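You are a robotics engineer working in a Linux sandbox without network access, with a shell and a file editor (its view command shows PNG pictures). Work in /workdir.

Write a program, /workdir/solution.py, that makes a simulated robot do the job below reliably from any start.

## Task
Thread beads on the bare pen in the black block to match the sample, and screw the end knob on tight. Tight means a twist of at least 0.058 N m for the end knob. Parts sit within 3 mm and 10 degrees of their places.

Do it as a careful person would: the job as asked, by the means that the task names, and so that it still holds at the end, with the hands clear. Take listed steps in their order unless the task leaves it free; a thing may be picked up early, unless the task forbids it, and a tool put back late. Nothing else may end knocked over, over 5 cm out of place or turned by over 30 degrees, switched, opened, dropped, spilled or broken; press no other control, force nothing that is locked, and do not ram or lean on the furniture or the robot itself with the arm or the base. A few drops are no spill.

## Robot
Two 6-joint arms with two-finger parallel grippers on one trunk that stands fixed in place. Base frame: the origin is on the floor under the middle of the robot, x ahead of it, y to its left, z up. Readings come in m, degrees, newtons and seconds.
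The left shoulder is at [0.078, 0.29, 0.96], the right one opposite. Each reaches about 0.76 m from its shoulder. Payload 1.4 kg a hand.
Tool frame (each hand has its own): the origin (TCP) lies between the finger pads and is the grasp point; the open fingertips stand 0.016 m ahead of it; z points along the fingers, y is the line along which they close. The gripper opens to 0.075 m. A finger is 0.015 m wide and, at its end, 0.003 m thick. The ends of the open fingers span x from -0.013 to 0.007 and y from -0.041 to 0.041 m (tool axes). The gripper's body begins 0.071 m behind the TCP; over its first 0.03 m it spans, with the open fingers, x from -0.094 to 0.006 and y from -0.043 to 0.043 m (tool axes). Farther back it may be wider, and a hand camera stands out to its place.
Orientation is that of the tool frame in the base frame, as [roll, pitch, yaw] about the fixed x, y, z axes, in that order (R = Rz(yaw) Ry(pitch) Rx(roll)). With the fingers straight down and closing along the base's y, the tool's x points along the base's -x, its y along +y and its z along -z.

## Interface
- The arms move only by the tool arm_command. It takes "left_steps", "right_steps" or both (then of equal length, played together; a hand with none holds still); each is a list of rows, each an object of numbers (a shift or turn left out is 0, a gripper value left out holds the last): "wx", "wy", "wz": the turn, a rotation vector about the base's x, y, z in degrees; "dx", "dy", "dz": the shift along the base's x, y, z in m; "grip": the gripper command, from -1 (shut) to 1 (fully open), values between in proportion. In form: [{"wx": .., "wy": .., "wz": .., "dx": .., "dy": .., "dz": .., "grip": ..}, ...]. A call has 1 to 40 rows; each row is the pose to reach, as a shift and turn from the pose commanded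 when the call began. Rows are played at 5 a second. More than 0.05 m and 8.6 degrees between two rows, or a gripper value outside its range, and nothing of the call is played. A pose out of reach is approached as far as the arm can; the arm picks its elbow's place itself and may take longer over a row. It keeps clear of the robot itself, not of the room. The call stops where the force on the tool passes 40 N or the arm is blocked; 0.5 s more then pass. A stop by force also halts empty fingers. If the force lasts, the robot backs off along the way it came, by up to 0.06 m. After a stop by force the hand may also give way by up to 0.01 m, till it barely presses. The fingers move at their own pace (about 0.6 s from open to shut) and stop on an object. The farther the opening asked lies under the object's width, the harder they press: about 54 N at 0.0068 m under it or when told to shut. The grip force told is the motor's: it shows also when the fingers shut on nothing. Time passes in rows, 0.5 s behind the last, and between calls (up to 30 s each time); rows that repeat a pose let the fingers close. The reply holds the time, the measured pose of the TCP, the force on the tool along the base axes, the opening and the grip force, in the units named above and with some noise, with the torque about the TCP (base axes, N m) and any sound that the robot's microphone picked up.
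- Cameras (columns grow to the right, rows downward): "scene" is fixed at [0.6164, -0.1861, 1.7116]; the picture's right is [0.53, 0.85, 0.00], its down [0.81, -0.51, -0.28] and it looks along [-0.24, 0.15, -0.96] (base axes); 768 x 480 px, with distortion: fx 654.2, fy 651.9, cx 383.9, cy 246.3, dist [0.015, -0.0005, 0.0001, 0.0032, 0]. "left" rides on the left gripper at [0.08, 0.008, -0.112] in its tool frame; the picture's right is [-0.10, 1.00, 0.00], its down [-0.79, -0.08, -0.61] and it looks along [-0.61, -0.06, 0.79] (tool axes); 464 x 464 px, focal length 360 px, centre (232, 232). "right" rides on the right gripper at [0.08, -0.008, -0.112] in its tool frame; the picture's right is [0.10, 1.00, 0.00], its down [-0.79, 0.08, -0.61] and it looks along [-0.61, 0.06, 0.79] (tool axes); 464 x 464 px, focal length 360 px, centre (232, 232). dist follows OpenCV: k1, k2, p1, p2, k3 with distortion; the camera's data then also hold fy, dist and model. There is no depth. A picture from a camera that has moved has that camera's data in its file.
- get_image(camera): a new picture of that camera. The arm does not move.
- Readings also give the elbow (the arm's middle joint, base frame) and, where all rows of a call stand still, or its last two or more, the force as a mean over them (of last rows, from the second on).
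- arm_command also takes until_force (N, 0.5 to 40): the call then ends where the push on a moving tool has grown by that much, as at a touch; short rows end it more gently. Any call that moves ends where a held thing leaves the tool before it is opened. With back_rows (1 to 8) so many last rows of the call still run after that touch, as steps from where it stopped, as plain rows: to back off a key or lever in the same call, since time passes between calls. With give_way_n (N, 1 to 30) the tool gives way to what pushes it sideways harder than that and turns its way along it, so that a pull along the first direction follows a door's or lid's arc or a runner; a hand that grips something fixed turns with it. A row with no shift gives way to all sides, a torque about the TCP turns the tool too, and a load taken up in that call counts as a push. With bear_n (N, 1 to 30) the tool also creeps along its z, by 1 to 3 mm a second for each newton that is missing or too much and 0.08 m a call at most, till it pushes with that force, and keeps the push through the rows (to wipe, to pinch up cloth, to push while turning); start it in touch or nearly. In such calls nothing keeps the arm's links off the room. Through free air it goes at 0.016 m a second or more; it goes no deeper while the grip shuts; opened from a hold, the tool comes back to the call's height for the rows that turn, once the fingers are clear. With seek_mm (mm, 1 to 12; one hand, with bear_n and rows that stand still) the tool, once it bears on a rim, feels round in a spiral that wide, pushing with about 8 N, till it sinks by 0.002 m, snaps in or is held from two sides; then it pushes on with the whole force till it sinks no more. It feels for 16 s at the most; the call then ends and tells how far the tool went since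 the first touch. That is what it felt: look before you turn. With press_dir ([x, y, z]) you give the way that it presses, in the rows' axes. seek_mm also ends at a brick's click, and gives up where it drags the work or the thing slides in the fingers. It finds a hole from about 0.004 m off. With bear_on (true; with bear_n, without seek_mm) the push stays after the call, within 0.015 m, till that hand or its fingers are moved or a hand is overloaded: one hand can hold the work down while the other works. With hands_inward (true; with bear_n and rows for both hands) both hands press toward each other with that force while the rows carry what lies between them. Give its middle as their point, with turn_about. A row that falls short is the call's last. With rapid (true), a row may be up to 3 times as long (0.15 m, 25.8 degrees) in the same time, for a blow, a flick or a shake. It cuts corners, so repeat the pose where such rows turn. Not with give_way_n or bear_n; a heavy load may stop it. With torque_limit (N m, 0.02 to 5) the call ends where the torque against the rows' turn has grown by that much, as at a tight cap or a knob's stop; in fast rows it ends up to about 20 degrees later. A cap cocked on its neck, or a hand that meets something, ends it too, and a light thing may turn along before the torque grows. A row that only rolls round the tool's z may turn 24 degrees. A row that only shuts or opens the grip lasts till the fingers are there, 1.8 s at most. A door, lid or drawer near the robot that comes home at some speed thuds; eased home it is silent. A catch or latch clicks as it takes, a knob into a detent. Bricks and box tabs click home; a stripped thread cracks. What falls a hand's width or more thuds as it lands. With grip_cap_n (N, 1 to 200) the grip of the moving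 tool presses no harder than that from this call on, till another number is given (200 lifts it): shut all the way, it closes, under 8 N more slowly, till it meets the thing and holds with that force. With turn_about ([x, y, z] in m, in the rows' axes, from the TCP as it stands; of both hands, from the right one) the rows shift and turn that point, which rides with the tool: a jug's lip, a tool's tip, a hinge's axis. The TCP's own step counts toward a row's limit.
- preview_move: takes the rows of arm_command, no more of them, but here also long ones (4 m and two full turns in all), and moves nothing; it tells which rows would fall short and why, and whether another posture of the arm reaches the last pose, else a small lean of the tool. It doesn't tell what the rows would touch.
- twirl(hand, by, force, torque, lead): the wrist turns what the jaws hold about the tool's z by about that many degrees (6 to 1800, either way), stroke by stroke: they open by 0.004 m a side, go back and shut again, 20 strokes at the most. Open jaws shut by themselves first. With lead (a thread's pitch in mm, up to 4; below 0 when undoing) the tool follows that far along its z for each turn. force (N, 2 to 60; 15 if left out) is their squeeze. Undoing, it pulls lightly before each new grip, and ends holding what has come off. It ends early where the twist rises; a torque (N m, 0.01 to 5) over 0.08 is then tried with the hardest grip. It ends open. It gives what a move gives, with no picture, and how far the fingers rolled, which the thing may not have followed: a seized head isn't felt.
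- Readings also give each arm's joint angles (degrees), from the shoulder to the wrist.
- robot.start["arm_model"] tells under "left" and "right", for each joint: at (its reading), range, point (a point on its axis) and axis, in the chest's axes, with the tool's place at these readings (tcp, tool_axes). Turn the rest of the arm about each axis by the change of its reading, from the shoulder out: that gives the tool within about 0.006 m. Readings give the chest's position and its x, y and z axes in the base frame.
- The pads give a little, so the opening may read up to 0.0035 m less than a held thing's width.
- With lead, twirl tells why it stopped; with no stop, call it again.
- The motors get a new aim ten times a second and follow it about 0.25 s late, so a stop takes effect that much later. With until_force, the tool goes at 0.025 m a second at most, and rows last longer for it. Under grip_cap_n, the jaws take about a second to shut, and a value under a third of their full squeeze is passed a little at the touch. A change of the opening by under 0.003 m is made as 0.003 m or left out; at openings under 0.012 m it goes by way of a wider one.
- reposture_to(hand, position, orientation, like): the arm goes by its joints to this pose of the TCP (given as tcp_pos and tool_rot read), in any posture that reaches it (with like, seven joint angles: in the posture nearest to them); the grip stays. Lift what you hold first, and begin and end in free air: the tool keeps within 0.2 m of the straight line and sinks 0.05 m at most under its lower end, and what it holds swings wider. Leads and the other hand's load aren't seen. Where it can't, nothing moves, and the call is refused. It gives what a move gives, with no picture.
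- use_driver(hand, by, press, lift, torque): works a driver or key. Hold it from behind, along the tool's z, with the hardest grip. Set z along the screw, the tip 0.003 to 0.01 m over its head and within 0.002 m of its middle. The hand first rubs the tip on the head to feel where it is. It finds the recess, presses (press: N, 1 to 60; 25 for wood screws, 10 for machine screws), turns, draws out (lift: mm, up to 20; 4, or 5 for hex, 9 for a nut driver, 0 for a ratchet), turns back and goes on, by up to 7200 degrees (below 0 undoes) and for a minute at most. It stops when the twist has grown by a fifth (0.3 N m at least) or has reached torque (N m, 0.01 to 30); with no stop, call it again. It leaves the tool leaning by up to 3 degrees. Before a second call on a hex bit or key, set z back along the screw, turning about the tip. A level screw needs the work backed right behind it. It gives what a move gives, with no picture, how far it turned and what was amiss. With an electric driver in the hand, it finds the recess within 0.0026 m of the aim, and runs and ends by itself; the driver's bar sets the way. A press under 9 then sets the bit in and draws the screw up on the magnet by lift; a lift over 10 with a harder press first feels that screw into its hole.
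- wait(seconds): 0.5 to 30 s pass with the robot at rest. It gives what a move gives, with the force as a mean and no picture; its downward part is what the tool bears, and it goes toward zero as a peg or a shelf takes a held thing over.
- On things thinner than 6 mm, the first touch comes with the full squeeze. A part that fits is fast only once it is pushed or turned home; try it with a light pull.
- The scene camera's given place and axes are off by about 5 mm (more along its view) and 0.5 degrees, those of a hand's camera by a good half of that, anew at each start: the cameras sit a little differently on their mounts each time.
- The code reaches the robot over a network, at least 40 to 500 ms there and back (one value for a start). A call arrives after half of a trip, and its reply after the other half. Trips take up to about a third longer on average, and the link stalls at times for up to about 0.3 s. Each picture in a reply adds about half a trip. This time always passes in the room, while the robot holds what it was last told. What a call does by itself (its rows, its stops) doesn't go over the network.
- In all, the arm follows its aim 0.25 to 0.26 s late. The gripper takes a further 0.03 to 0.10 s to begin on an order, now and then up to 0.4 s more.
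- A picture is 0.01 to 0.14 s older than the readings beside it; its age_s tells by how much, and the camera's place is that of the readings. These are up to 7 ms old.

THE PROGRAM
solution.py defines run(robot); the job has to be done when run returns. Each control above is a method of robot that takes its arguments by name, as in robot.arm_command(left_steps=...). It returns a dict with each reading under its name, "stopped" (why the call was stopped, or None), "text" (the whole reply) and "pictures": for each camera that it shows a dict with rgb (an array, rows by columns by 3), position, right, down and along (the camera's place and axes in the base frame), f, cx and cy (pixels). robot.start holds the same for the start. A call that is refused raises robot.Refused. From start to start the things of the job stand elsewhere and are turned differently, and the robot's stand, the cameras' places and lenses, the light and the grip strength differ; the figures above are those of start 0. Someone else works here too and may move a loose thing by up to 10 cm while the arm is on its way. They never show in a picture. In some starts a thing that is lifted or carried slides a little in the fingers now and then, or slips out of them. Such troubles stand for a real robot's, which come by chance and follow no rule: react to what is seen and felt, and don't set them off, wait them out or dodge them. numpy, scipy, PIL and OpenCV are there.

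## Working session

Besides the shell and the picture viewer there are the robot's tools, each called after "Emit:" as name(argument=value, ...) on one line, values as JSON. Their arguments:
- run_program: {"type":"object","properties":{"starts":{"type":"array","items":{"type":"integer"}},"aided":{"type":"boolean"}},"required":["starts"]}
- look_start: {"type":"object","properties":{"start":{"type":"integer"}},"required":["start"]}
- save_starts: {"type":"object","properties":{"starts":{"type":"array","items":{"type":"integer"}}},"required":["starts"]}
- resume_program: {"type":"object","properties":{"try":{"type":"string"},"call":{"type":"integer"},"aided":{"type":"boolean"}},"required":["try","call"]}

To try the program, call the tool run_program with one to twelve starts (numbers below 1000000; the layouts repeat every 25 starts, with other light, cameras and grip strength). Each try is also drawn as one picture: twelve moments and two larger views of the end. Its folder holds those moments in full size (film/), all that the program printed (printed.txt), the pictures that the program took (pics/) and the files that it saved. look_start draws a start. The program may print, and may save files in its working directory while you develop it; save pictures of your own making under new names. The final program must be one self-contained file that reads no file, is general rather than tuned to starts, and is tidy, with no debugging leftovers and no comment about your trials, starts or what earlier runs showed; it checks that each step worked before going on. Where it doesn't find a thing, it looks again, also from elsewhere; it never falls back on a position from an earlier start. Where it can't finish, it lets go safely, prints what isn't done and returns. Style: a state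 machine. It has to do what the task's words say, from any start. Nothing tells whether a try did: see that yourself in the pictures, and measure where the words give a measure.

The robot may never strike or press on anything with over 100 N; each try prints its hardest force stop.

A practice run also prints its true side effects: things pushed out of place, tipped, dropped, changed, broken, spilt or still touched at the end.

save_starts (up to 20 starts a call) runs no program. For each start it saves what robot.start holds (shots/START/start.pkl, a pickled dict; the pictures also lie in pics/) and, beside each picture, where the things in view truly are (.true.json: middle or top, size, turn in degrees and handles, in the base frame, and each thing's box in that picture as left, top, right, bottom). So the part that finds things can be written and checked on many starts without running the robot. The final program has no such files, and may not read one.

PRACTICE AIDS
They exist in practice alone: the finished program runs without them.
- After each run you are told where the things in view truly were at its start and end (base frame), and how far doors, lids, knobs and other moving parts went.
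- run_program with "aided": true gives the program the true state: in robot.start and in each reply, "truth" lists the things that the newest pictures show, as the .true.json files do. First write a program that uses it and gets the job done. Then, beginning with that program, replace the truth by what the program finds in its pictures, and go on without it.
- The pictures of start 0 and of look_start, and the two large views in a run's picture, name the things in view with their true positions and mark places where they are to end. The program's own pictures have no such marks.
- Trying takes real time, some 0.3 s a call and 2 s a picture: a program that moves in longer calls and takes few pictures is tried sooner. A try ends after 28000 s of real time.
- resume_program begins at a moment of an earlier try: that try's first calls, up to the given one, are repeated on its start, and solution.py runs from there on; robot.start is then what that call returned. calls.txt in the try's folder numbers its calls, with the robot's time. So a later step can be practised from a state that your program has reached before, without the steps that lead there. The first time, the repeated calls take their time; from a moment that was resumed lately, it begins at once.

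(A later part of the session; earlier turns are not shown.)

View /workdir/dev/sc1.png

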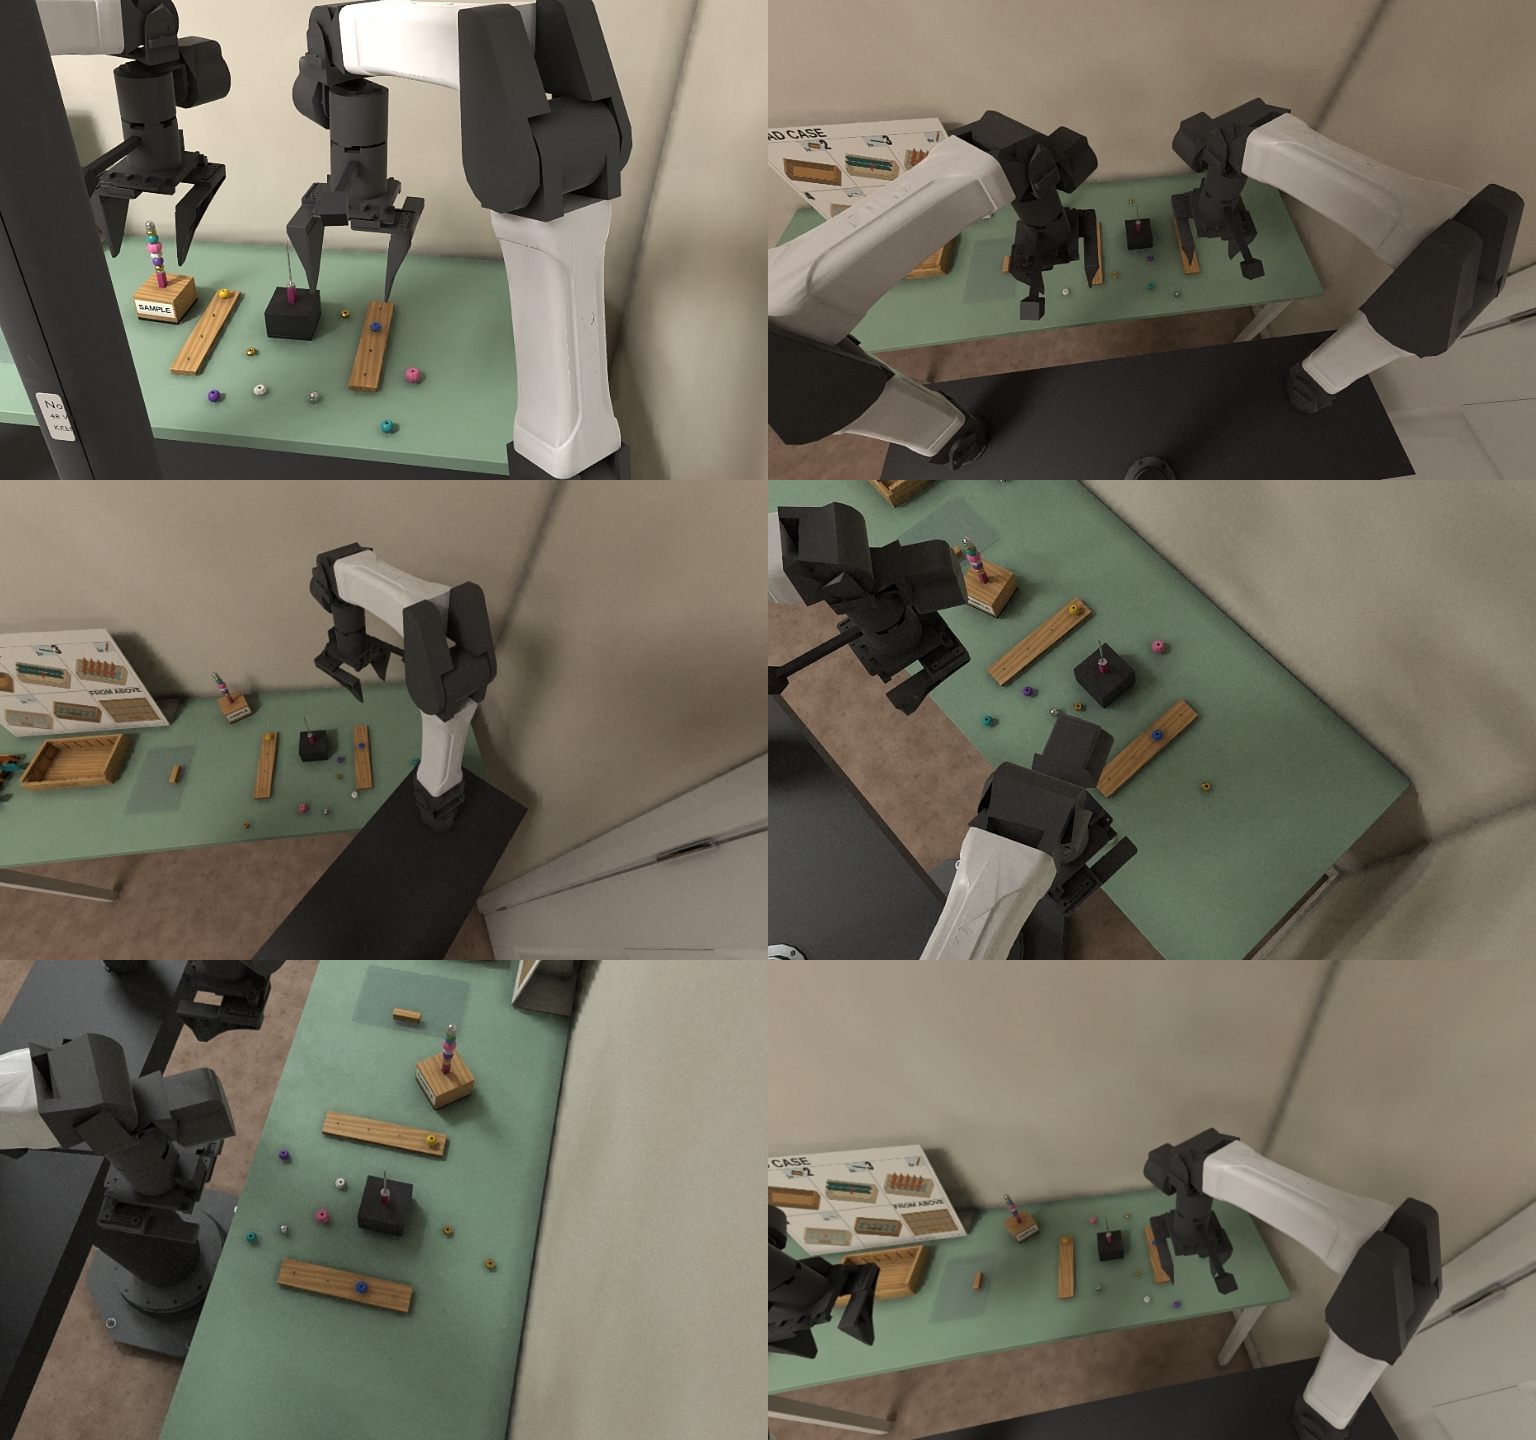

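```bash
cd /workdir; cat > dev/common.py <<'EOF'
import json,pickle,numpy as np,cv2
from PIL import Image
def load(s): return pickle.load(open(f'/workdir/shots/{s}/start.pkl','rb'))
def truth(s,c): return json.load(open(f'/workdir/shots/{s}/pics/000_{c}.true.json'))['things']
def alltruth(s):
    t={}
    for c in ['scene','left','right']:
        for th in truth(s,c): t[(th['name'],tuple(th['centre']))]=th
    return list(t.values())
def proj(p,X):
    X=np.atleast_2d(X)-p['position']
    x=X@p['right']/(X@p['along']); y=X@p['down']/(X@p['along'])
    if 'dist' in p:
        k1,k2,p1,p2,k3=p['dist']; r2=x*x+y*y; g=1+k1*r2+k2*r2**2+k3*r2**3
        x,y=x*g+2*p1*x*y+p2*(r2+2*x*x), y*g+p1*(r2+2*y*y)+2*p2*x*y
    return np.c_[p['f']*x+p['cx'],p.get('fy',p['f'])*y+p['cy']]
def sheet(ims,cols,fn):
    h=max(i.shape[0] for i in ims); w=max(i.shape[1] for i in ims)
    rows=(len(ims)+cols-1)//cols
    S=np.zeros((rows*h,cols*w,3),np.uint8)
    for k,i in enumerate(ims): S[k//cols*h:k//cols*h+i.shape[0],k%cols*w:k%cols*w+i.shape[1]]=i
    Image.fromarray(S).save(fn)
def crop(im,u,v,r,z):
    M=np.array([[z,0,z*(r-u)],[0,z,z*(r-v)]],float)
    return cv2.warpAffine(im,M,(int(2*r*z),int(2*r*z)),flags=cv2.INTER_CUBIC)
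EOF
python3 -c "
import sys; sys.path.insert(0,'dev')
from common import *
ims=[]
for s in range(25):
    d=load(s)
    for c in ['scene','left']:
      for th in truth(s,c):
        if th['name']=='sample stand':
            b=th['box']; im=crop(d['pictures'][c]['rgb'],(b[0]+b[2])/2,(b[1]+b[3])/2,50,2.6)
            cv2.putText(im,f'{s}{c}',(2,14),0,.5,(255,255,0)); ims.append(im)
sheet(ims,6,'dev/a.png')
"

```

```text
Traceback (most recent call last):
  File "<string>", line 10, in <module>
    b=th['box']; im=crop(d['pictures'][c]['rgb'],(b[0]+b[2])/2,(b[1]+b[3])/2,50,2.6)
      ~~^^^^^^^
KeyError: 'box'
```

View /workdir/dev/a.png

```text
The path /workdir/dev/a.png does not exist. Please provide a valid path.
```

```bash
cd /workdir; python3 -c "
import sys; sys.path.insert(0,'dev')
from common import *
ims=[]
for s in range(25):
    d=load(s)
    for c in ['scene','left']:
      for th in truth(s,c):
        if th['name']=='sample stand' and 'box' in th:
            b=th['box']; im=crop(d['pictures'][c]['rgb'],(b[0]+b[2])/2,(b[1]+b[3])/2,50,2.6)
            cv2.putText(im,f'{s}{c}',(2,14),0,.5,(255,255,0)); ims.append(im)
sheet(ims,6,'dev/a.png')
"

```

```text
(no output)
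```

View /workdir/dev/a.png

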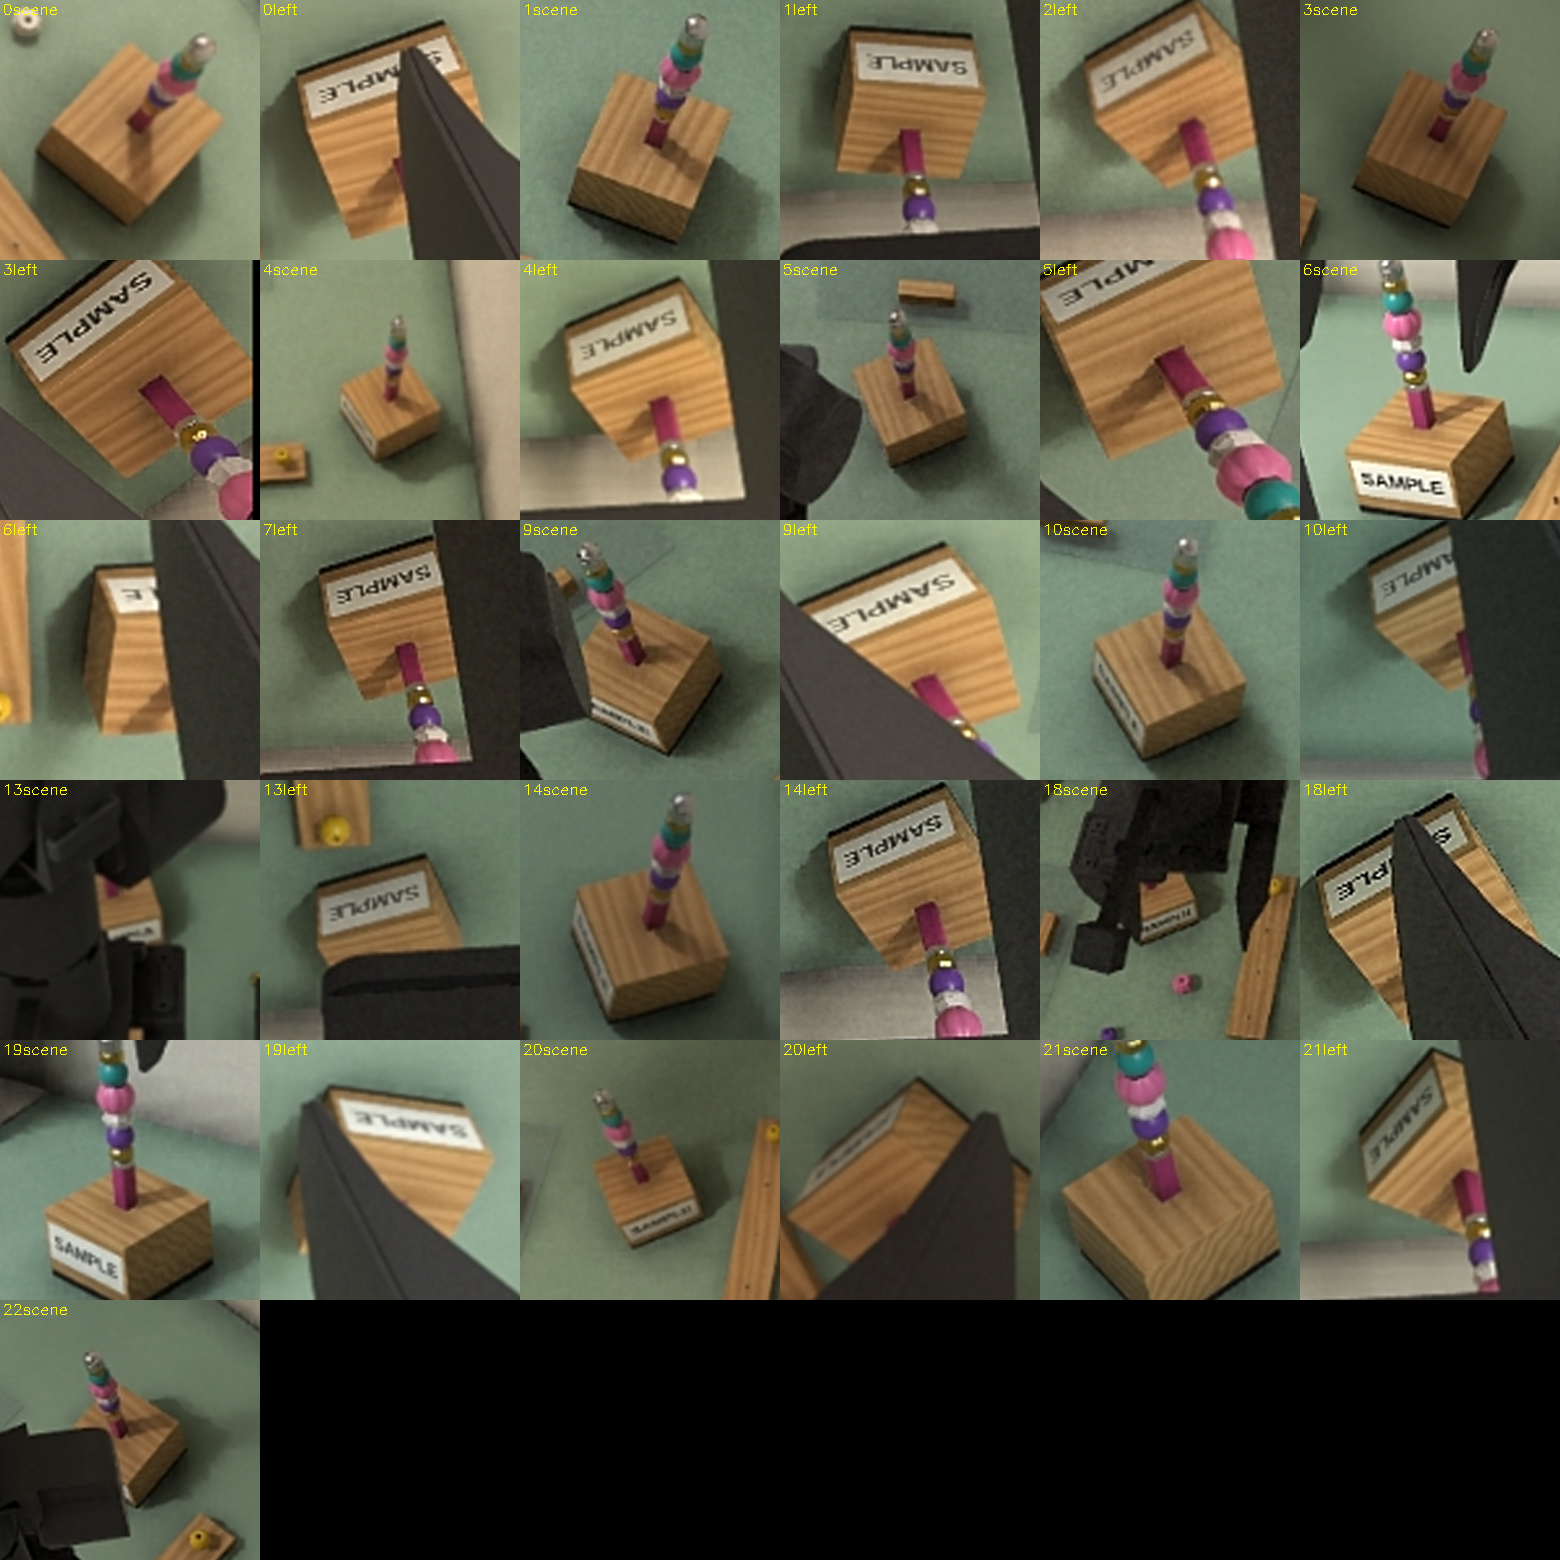

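View /workdir/dev/sc2.png

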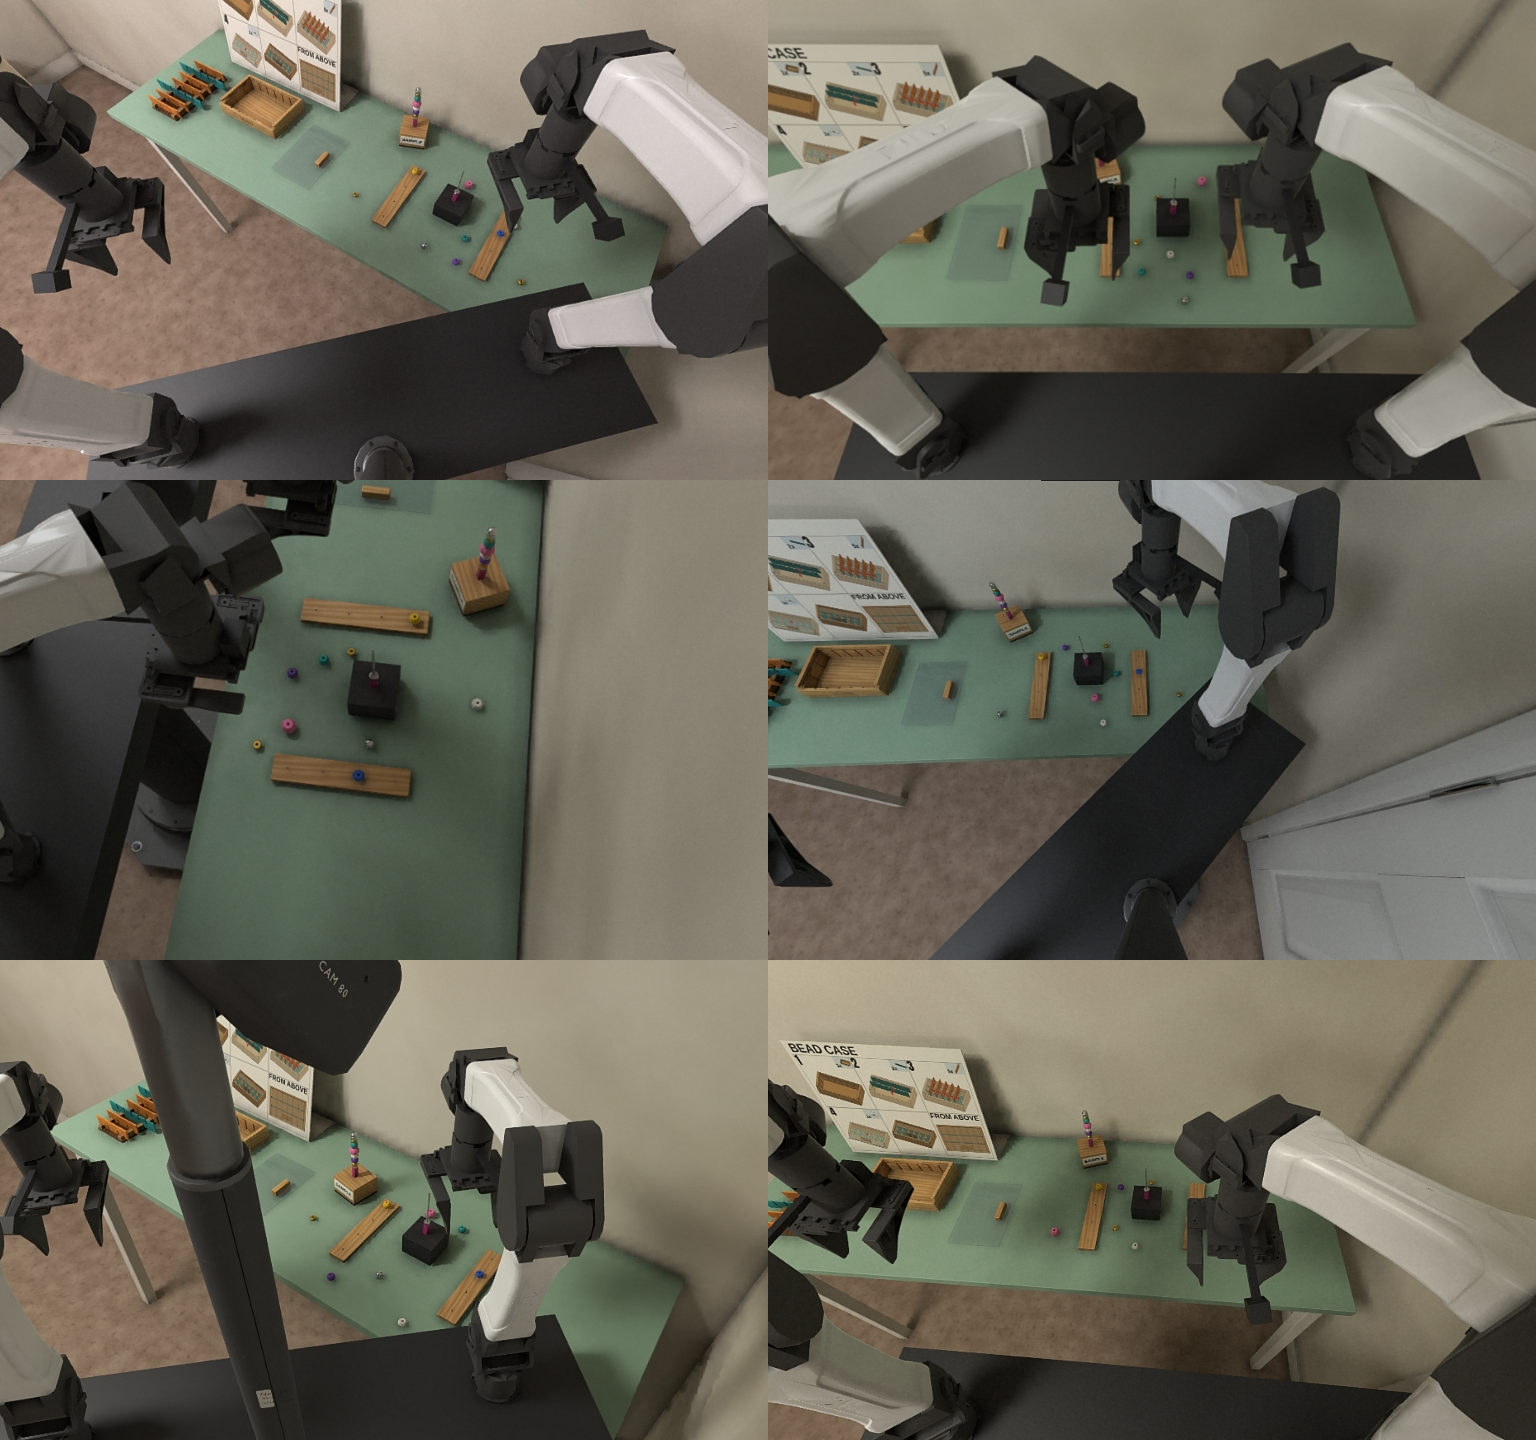

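View /workdir/dev/sc3.png

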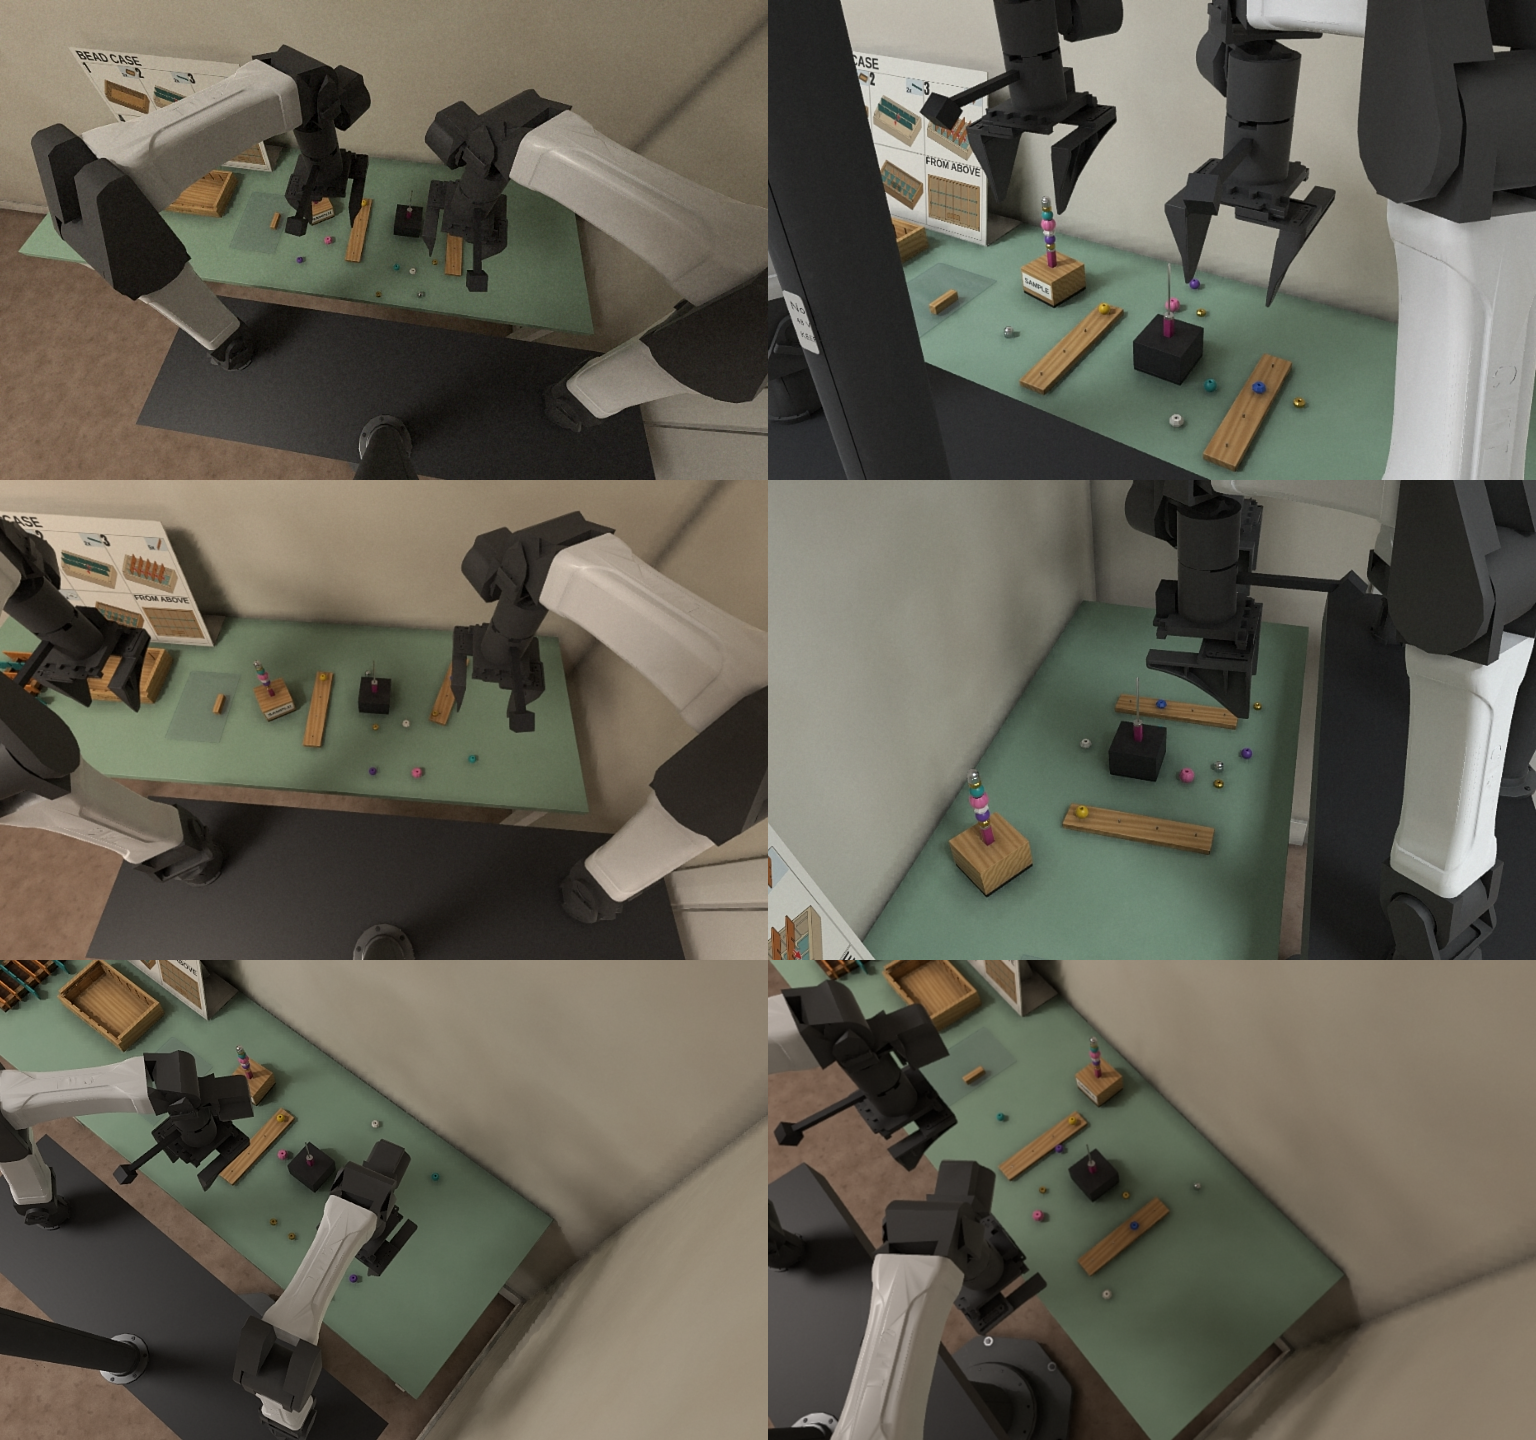

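```bash
cd /workdir; python3 -c "
import sys; sys.path.insert(0,'dev')
from common import *
from scipy.optimize import least_squares
from scipy.spatial.transform import Rotation as Ro
ims=[]
for s in range(25):
    d=load(s)
    o=[]
    for c in ['scene','left','right']:
      p=d['pictures'][c]
      e=[]
      for th in truth(s,c):
        if ('bead' in th['name'] or 'knob' in th['name']) and 'box' in th:
            b=th['box']; e.append(np.array([(b[0]+b[2])/2,(b[1]+b[3])/2])-proj(p,th['centre'])[0])
      o.append('%s f=%.0f n=%d %s'%(c,p['f'],len(e),np.round(np.mean(e,0),1) if e else ''))
    print(s,*o)
for s in [0,1,2,3,4,5]:
    d=load(s)
    ims+= [d['pictures']['right']['rgb']]
sheet(ims,3,'dev/a.png')
"

```

```text
0 scene f=654 n=9 [ 0.1 -0.7] left f=360 n=8 [ 8.5 -5.5] right f=360 n=6 [-6.1 -0.2]
1 scene f=654 n=9 [-0.7  0.2] left f=360 n=6 [ 9.2 -1.3] right f=360 n=8 [-0.3 -3.6]
2 scene f=340 n=8 [1.3 0.3] left f=360 n=7 [-24.4  -0.4] right f=360 n=9 [-2.  -9.2]
3 scene f=654 n=9 [3.8 0.7] left f=360 n=7 [-17.1  16.3] right f=360 n=4 [3.9 0.3]
4 scene f=439 n=9 [ 1.  -0.7] left f=360 n=7 [-8.1 10.4] right f=360 n=8 [-4.4 -5.9]
5 scene f=482 n=8 [-0.5 -1.8] left f=360 n=7 [ 0.2 -7. ] right f=360 n=6 [ 2.7 -8.8]
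6 scene f=654 n=9 [2.5 3.7] left f=360 n=6 [-22.8   3.8] right f=360 n=8 [14.  12.3]
7 scene f=310 n=5 [-1.4  0.1] left f=360 n=9 [-3.1  2.6] right f=360 n=6 [ -8.9 -10.9]
8 scene f=311 n=9 [-0.   0.1] left f=360 n=0  right f=360 n=4 [10.1  1. ]
9 scene f=654 n=8 [ 2.1 -5. ] left f=360 n=7 [10.3  6.9] right f=360 n=6 [-6.1 -8.6]
10 scene f=654 n=9 [2.3 0.6] left f=360 n=9 [ 4.5 -5.9] right f=360 n=7 [-0.6  4. ]
11 scene f=305 n=6 [-0.1  3.5] left f=360 n=1 [-11.    2.9] right f=360 n=6 [-1.7  5.1]
12 scene f=354 n=8 [-0.2  0.5] left f=360 n=0  right f=360 n=8 [14.3  2.4]
13 scene f=405 n=6 [0.1 1.6] left f=360 n=7 [-17.9   6. ] right f=360 n=7 [ -0.4 -15. ]
14 scene f=654 n=9 [-0.8 -7.1] left f=360 n=9 [-9.4 11.8] right f=360 n=8 [4.9 4.7]
15 scene f=320 n=9 [-0.4 -1.2] left f=360 n=0  right f=360 n=8 [-8. -7.]
16 scene f=583 n=8 [-6.3  0.4] left f=360 n=1 [  4.  -11.5] right f=360 n=8 [0.3 2.6]
17 scene f=361 n=5 [-1.2  3.7] left f=360 n=1 [11.4  0.5] right f=360 n=3 [ 8.6 -2. ]
18 scene f=311 n=8 [ 1.7 -1.4] left f=360 n=9 [ 8.1 -7.2] right f=360 n=7 [ -9.4 -14.7]
19 scene f=654 n=9 [ 2.5 -0. ] left f=360 n=9 [  1.7 -20.8] right f=360 n=6 [-5.   1.3]
20 scene f=367 n=9 [ 0.3 -2.8] left f=360 n=2 [-11.5  -5.7] right f=360 n=8 [-2.5 -2.3]
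21 scene f=654 n=8 [-3.  -5.3] left f=360 n=7 [0.9 9. ] right f=360 n=9 [8.6 1.1]
22 scene f=654 n=7 [-4.  -1.7] left f=360 n=5 [-8.6 22.5] right f=360 n=7 [-3.  2.]
23 scene f=527 n=9 [-1.2 -2.5] left f=360 n=5 [3.3 9. ] right f=360 n=6 [ 0.  -5.1]
24 scene f=366 n=8 [3.5 0.3] left f=360 n=0  right f=360 n=9 [0.8 4.9]
```

View /workdir/dev/a.png

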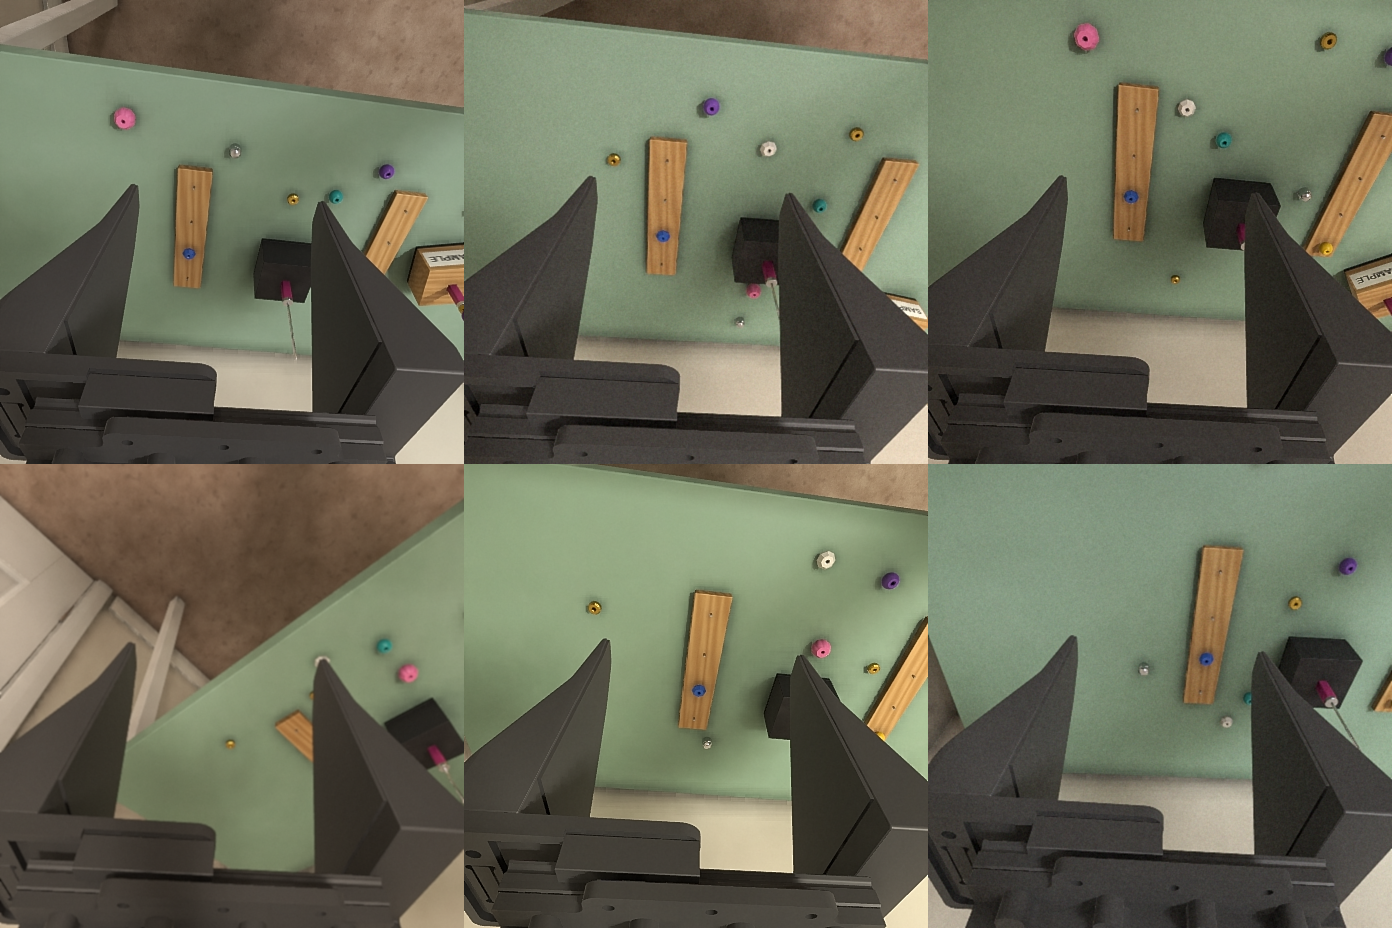

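```bash
cd /workdir; cat > solution.py <<'EOF'
import numpy as np, pickle, os, time
from scipy.spatial.transform import Rotation as Ro
def run(robot):
    print(os.getcwd(), os.listdir('.'), [a for a in dir(robot) if not a.startswith('_')])
    LOG=[]
    S=robot.start
    print(S.keys()); print(S.get('truth'))
    T={t['name']:np.array(t['centre']) for t in (S['truth'] if isinstance(S['truth'],list) else S['truth']['things'])}
    cmd={h:np.array(S[h+'_tcp_pos']) for h in('left','right')}
    def call(tag,fn,**k):
        t=time.time()
        r=getattr(robot,fn)(**k); LOG.append((tag,fn,k,r)); 
        print('##',tag,fn,'real %.1f'%(time.time()-t),list(r.get('pictures',{})), r.get('stopped')); 
        return r
    def go(h,p,tag='',n=None,grip=None):
        d=np.array(p)-cmd[h]; n=n or max(1,int(np.ceil(np.linalg.norm(d)/0.02)))
        rows=[dict(dx=d[0]*i/n,dy=d[1]*i/n,dz=d[2]*i/n) for i in range(1,n+1)]
        if grip is not None:
            for r in rows: r['grip']=grip
        r=call(tag,'arm_command',**{h+'_steps':rows}); cmd[h]=np.array(p,float)
        print(np.round(cmd[h],4),r[h+'_tcp_pos'],r[h+'_tool_rot'],r[h+'_contact_force'],r['clock'])
        return r
    pen=T['bare pen']
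    go('left',[0.3,0.3,1.0])
    r=go('right',[pen[0],pen[1],0.96]); print(r['text']); print(r.keys())
    r=call('img','get_image',camera='right'); print(r['text']); print(r.keys()); print(r.get('truth'))
    for ax in range(3):
        for sg in (1,-1):
            for i in range(6):
                p=cmd['right'].copy(); p[ax]+=sg*0.001; go('right',p,'step')
    go('right',[pen[0],pen[1],0.925]); call('img','get_image',camera='right')
    go('right',[pen[0]+0.00,pen[1],0.96]); 
    for n in ['teal round bead','end knob','pink melon bead']:
        b=T[n]
        go('right',[b[0],b[1],0.96]); go('right',[b[0],b[1],0.80]);call('img','get_image',camera='right')
        go('right',[b[0],b[1],0.775]);call('img','get_image',camera='right'); go('right',[b[0],b[1],0.96])
    r=call('w','wait',seconds=1); print(r['text'])
    r=call('p','preview_move',right_steps=[dict(dx=0.5)]); print(r['text'], r.keys())
    pickle.dump(LOG,open('log.pkl','wb'))
EOF
```

```text
(no output)
```

Emit:
run_program(starts=[0], aided=true)

```text
start 0: the program ran to its end; ended at 57 s after 62 calls; force stops 0; side effects: none; picture: runs/003_start0/film.png
truly, at the start (base frame, m): gold spacer bead middle [0.407, 0.001, 0.744], turned -122.0 degrees; purple round bead middle [0.354, 0.098, 0.747], turned -84.0 degrees; white faceted bead middle [0.394, 0.229, 0.745], turned 21.0 degrees; pink melon bead middle [0.329, -0.196, 0.748], turned -31.0 degrees; teal round bead middle [0.395, 0.051, 0.747], turned 113.0 degrees; gold spacer bead middle [0.665, 0.108, 0.744], turned -4.0 degrees; end knob middle [0.351, -0.078, 0.748], turned -58.0 degrees; sample stand middle [0.487, 0.229, 0.823], turned -76.0 degrees; pin board middle [0.479, 0.14, 0.747], turned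 -90.0 degrees; bare pen middle [0.511, 0.01, 0.822], turned -90.0 degrees; pin board middle [0.479, -0.12, 0.747], turned -90.0 degrees; pen block middle [0.511, 0.01, 0.764], turned -90.0 degrees; blue faceted bead middle [0.505, -0.12, 0.755], turned -90.0 degrees; yellow round bead middle [0.557, 0.14, 0.757], turned -90.0 degrees; sliding lid middle [0.466, 0.412, 0.749], turned 0.0 degrees
truly, at the end (base frame, m): gold spacer bead middle [0.407, 0.001, 0.744], turned -122.0 degrees; purple round bead middle [0.354, 0.098, 0.747], turned -84.0 degrees; white faceted bead middle [0.394, 0.229, 0.745], turned 21.0 degrees; pink melon bead middle [0.329, -0.196, 0.748], turned -31.0 degrees; teal round bead middle [0.395, 0.051, 0.747], turned 113.0 degrees; gold spacer bead middle [0.665, 0.108, 0.744], turned -4.0 degrees; end knob middle [0.351, -0.078, 0.748], turned -58.0 degrees; sample stand middle [0.487, 0.229, 0.823], turned -76.0 degrees; sliding lid middle [0.466, 0.412, 0.749], turned 0.0 degrees; pin board middle [0.479, 0.14, 0.747], turned -90.0 degrees; yellow round bead middle [0.557, 0.14, 0.757], turned -90.0 degrees; bare pen middle [0.511, 0.01, 0.822], turned -90.0 degrees; pin board middle [0.479, -0.12, 0.747], turned -90.0 degrees; pen block middle [0.511, 0.01, 0.764], turned -90.0 degrees; blue faceted bead middle [0.505, -0.12, 0.755], turned -90.0 degrees
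, -0.0074, 0.8016] [179.2, 0.9, -179.9] [0.7, 1.0, 2.0] 39.0
## img get_image real 0.2 ['right'] None
##  arm_command real 0.4 [] None
[0.395 0.051 0.96 ] [0.2496, -0.0116, 0.9754] [-179.7, 0.0, -179.8] [-1.0, -1.9, -2.1] 41.6
##  arm_command real 0.3 [] None
[ 0.351 -0.078  0.96 ] [0.2057, -0.1376, 0.9816] [-180.0, 0.5, -179.9] [2.1, 4.0, 3.6] 43.6
##  arm_command real 0.5 [] None
[ 0.351 -0.078  0.8  ] [0.2071, -0.1366, 0.8246] [179.5, 1.1, 180.0] [-0.8, 0.3, 2.8] 45.7
## img get_image real 0.2 ['right'] None
##  arm_command real 0.2 [] None
[ 0.351 -0.078  0.775] [0.2068, -0.1363, 0.8002] [179.5, 1.1, 180.0] [-0.5, -0.9, 3.1] 46.8
## img get_image real 0.2 ['right'] None
##  arm_command real 0.4 [] None
[ 0.351 -0.078  0.96 ] [0.2042, -0.1399, 0.9782] [-179.6, 0.0, -179.7] [-0.6, -1.1, -3.0] 49.4
##  arm_command real 0.5 [] None
[ 0.329 -0.196  0.96 ] [0.1873, -0.2567, 0.9813] [-179.8, 1.3, -180.0] [2.0, 3.9, 2.4] 51.4
##  arm_command real 0.3 [] None
[ 0.329 -0.196  0.8  ] [0.1825, -0.2584, 0.9203] [-179.7, 1.1, -179.9] [2.4, 0.0, 2.3] 52.7
## img get_image real 0.2 ['right'] None
##  arm_command real 0.1 [] None
[ 0.329 -0.196  0.775] [0.1823, -0.2586, 0.9201] [-179.7, 1.0, 180.0] [-0.5, 1.2, 2.3] 53.6
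## img get_image real 0.2 ['right'] None
##  arm_command real 0.3 [] None
[ 0.329 -0.196  0.96 ] [0.1834, -0.2586, 1.0158] [-179.7, 0.9, 180.0] [-0.9, -0.2, -1.7] 55.4
## w wait real 0.4 [] None
clock: 57.0
left_tcp_pos: [0.2989, 0.3012, 0.9983]
left_tool_rot: [179.4, -0.2, -179.9]
left_contact_force: [2.0, 0.1, 0.1]
left_mean force: [1.84, -0.43, 0.53]
left_ft_torque: [-0.02, 0.03, 0.02]
left_gripper_width: 0.075
left_grasp_force: 0.0
left_joint angles: [0.1, 2.6, 0.0, 97.8, 79.8, 90.6, 0.2]
left_elbow: [0.0921, 0.2999, 1.2241]
right_tcp_pos: [0.1835, -0.2586, 1.0159]
right_tool_rot: [-179.7, 0.9, 180.0]
right_contact_force: [-3.0, -0.1, -2.5]
right_mean force: [-1.8, 0.47, -2.48]
right_ft_torque: [-0.09, -0.05, -0.06]
right_gripper_width: 0.075
right_grasp_force: 0.1
right_joint angles: [14.4, -21.8, 0.0, 113.7, 87.2, 90.5, 14.3]
right_elbow: [-0.0149, -0.319, 1.2051]
chest position: [-0.0, -0.0001, 0.96]
chest axes: [[1.0, 0.0, 0.0], [0.0, 1.0, 0.0], [0.0, 0.0, 1.0]]
## p preview_move real 0.1 [] None
right hand would fall short: row 1 (row 1: joint 4 at its end (1 is at the shoulder); short by 0.297 m and 0.0 degrees; no clear posture reaches the last pose from here) dict_keys(['stopped', 'text', 'right hand would fall short', 'truth', 'pictures'])
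```

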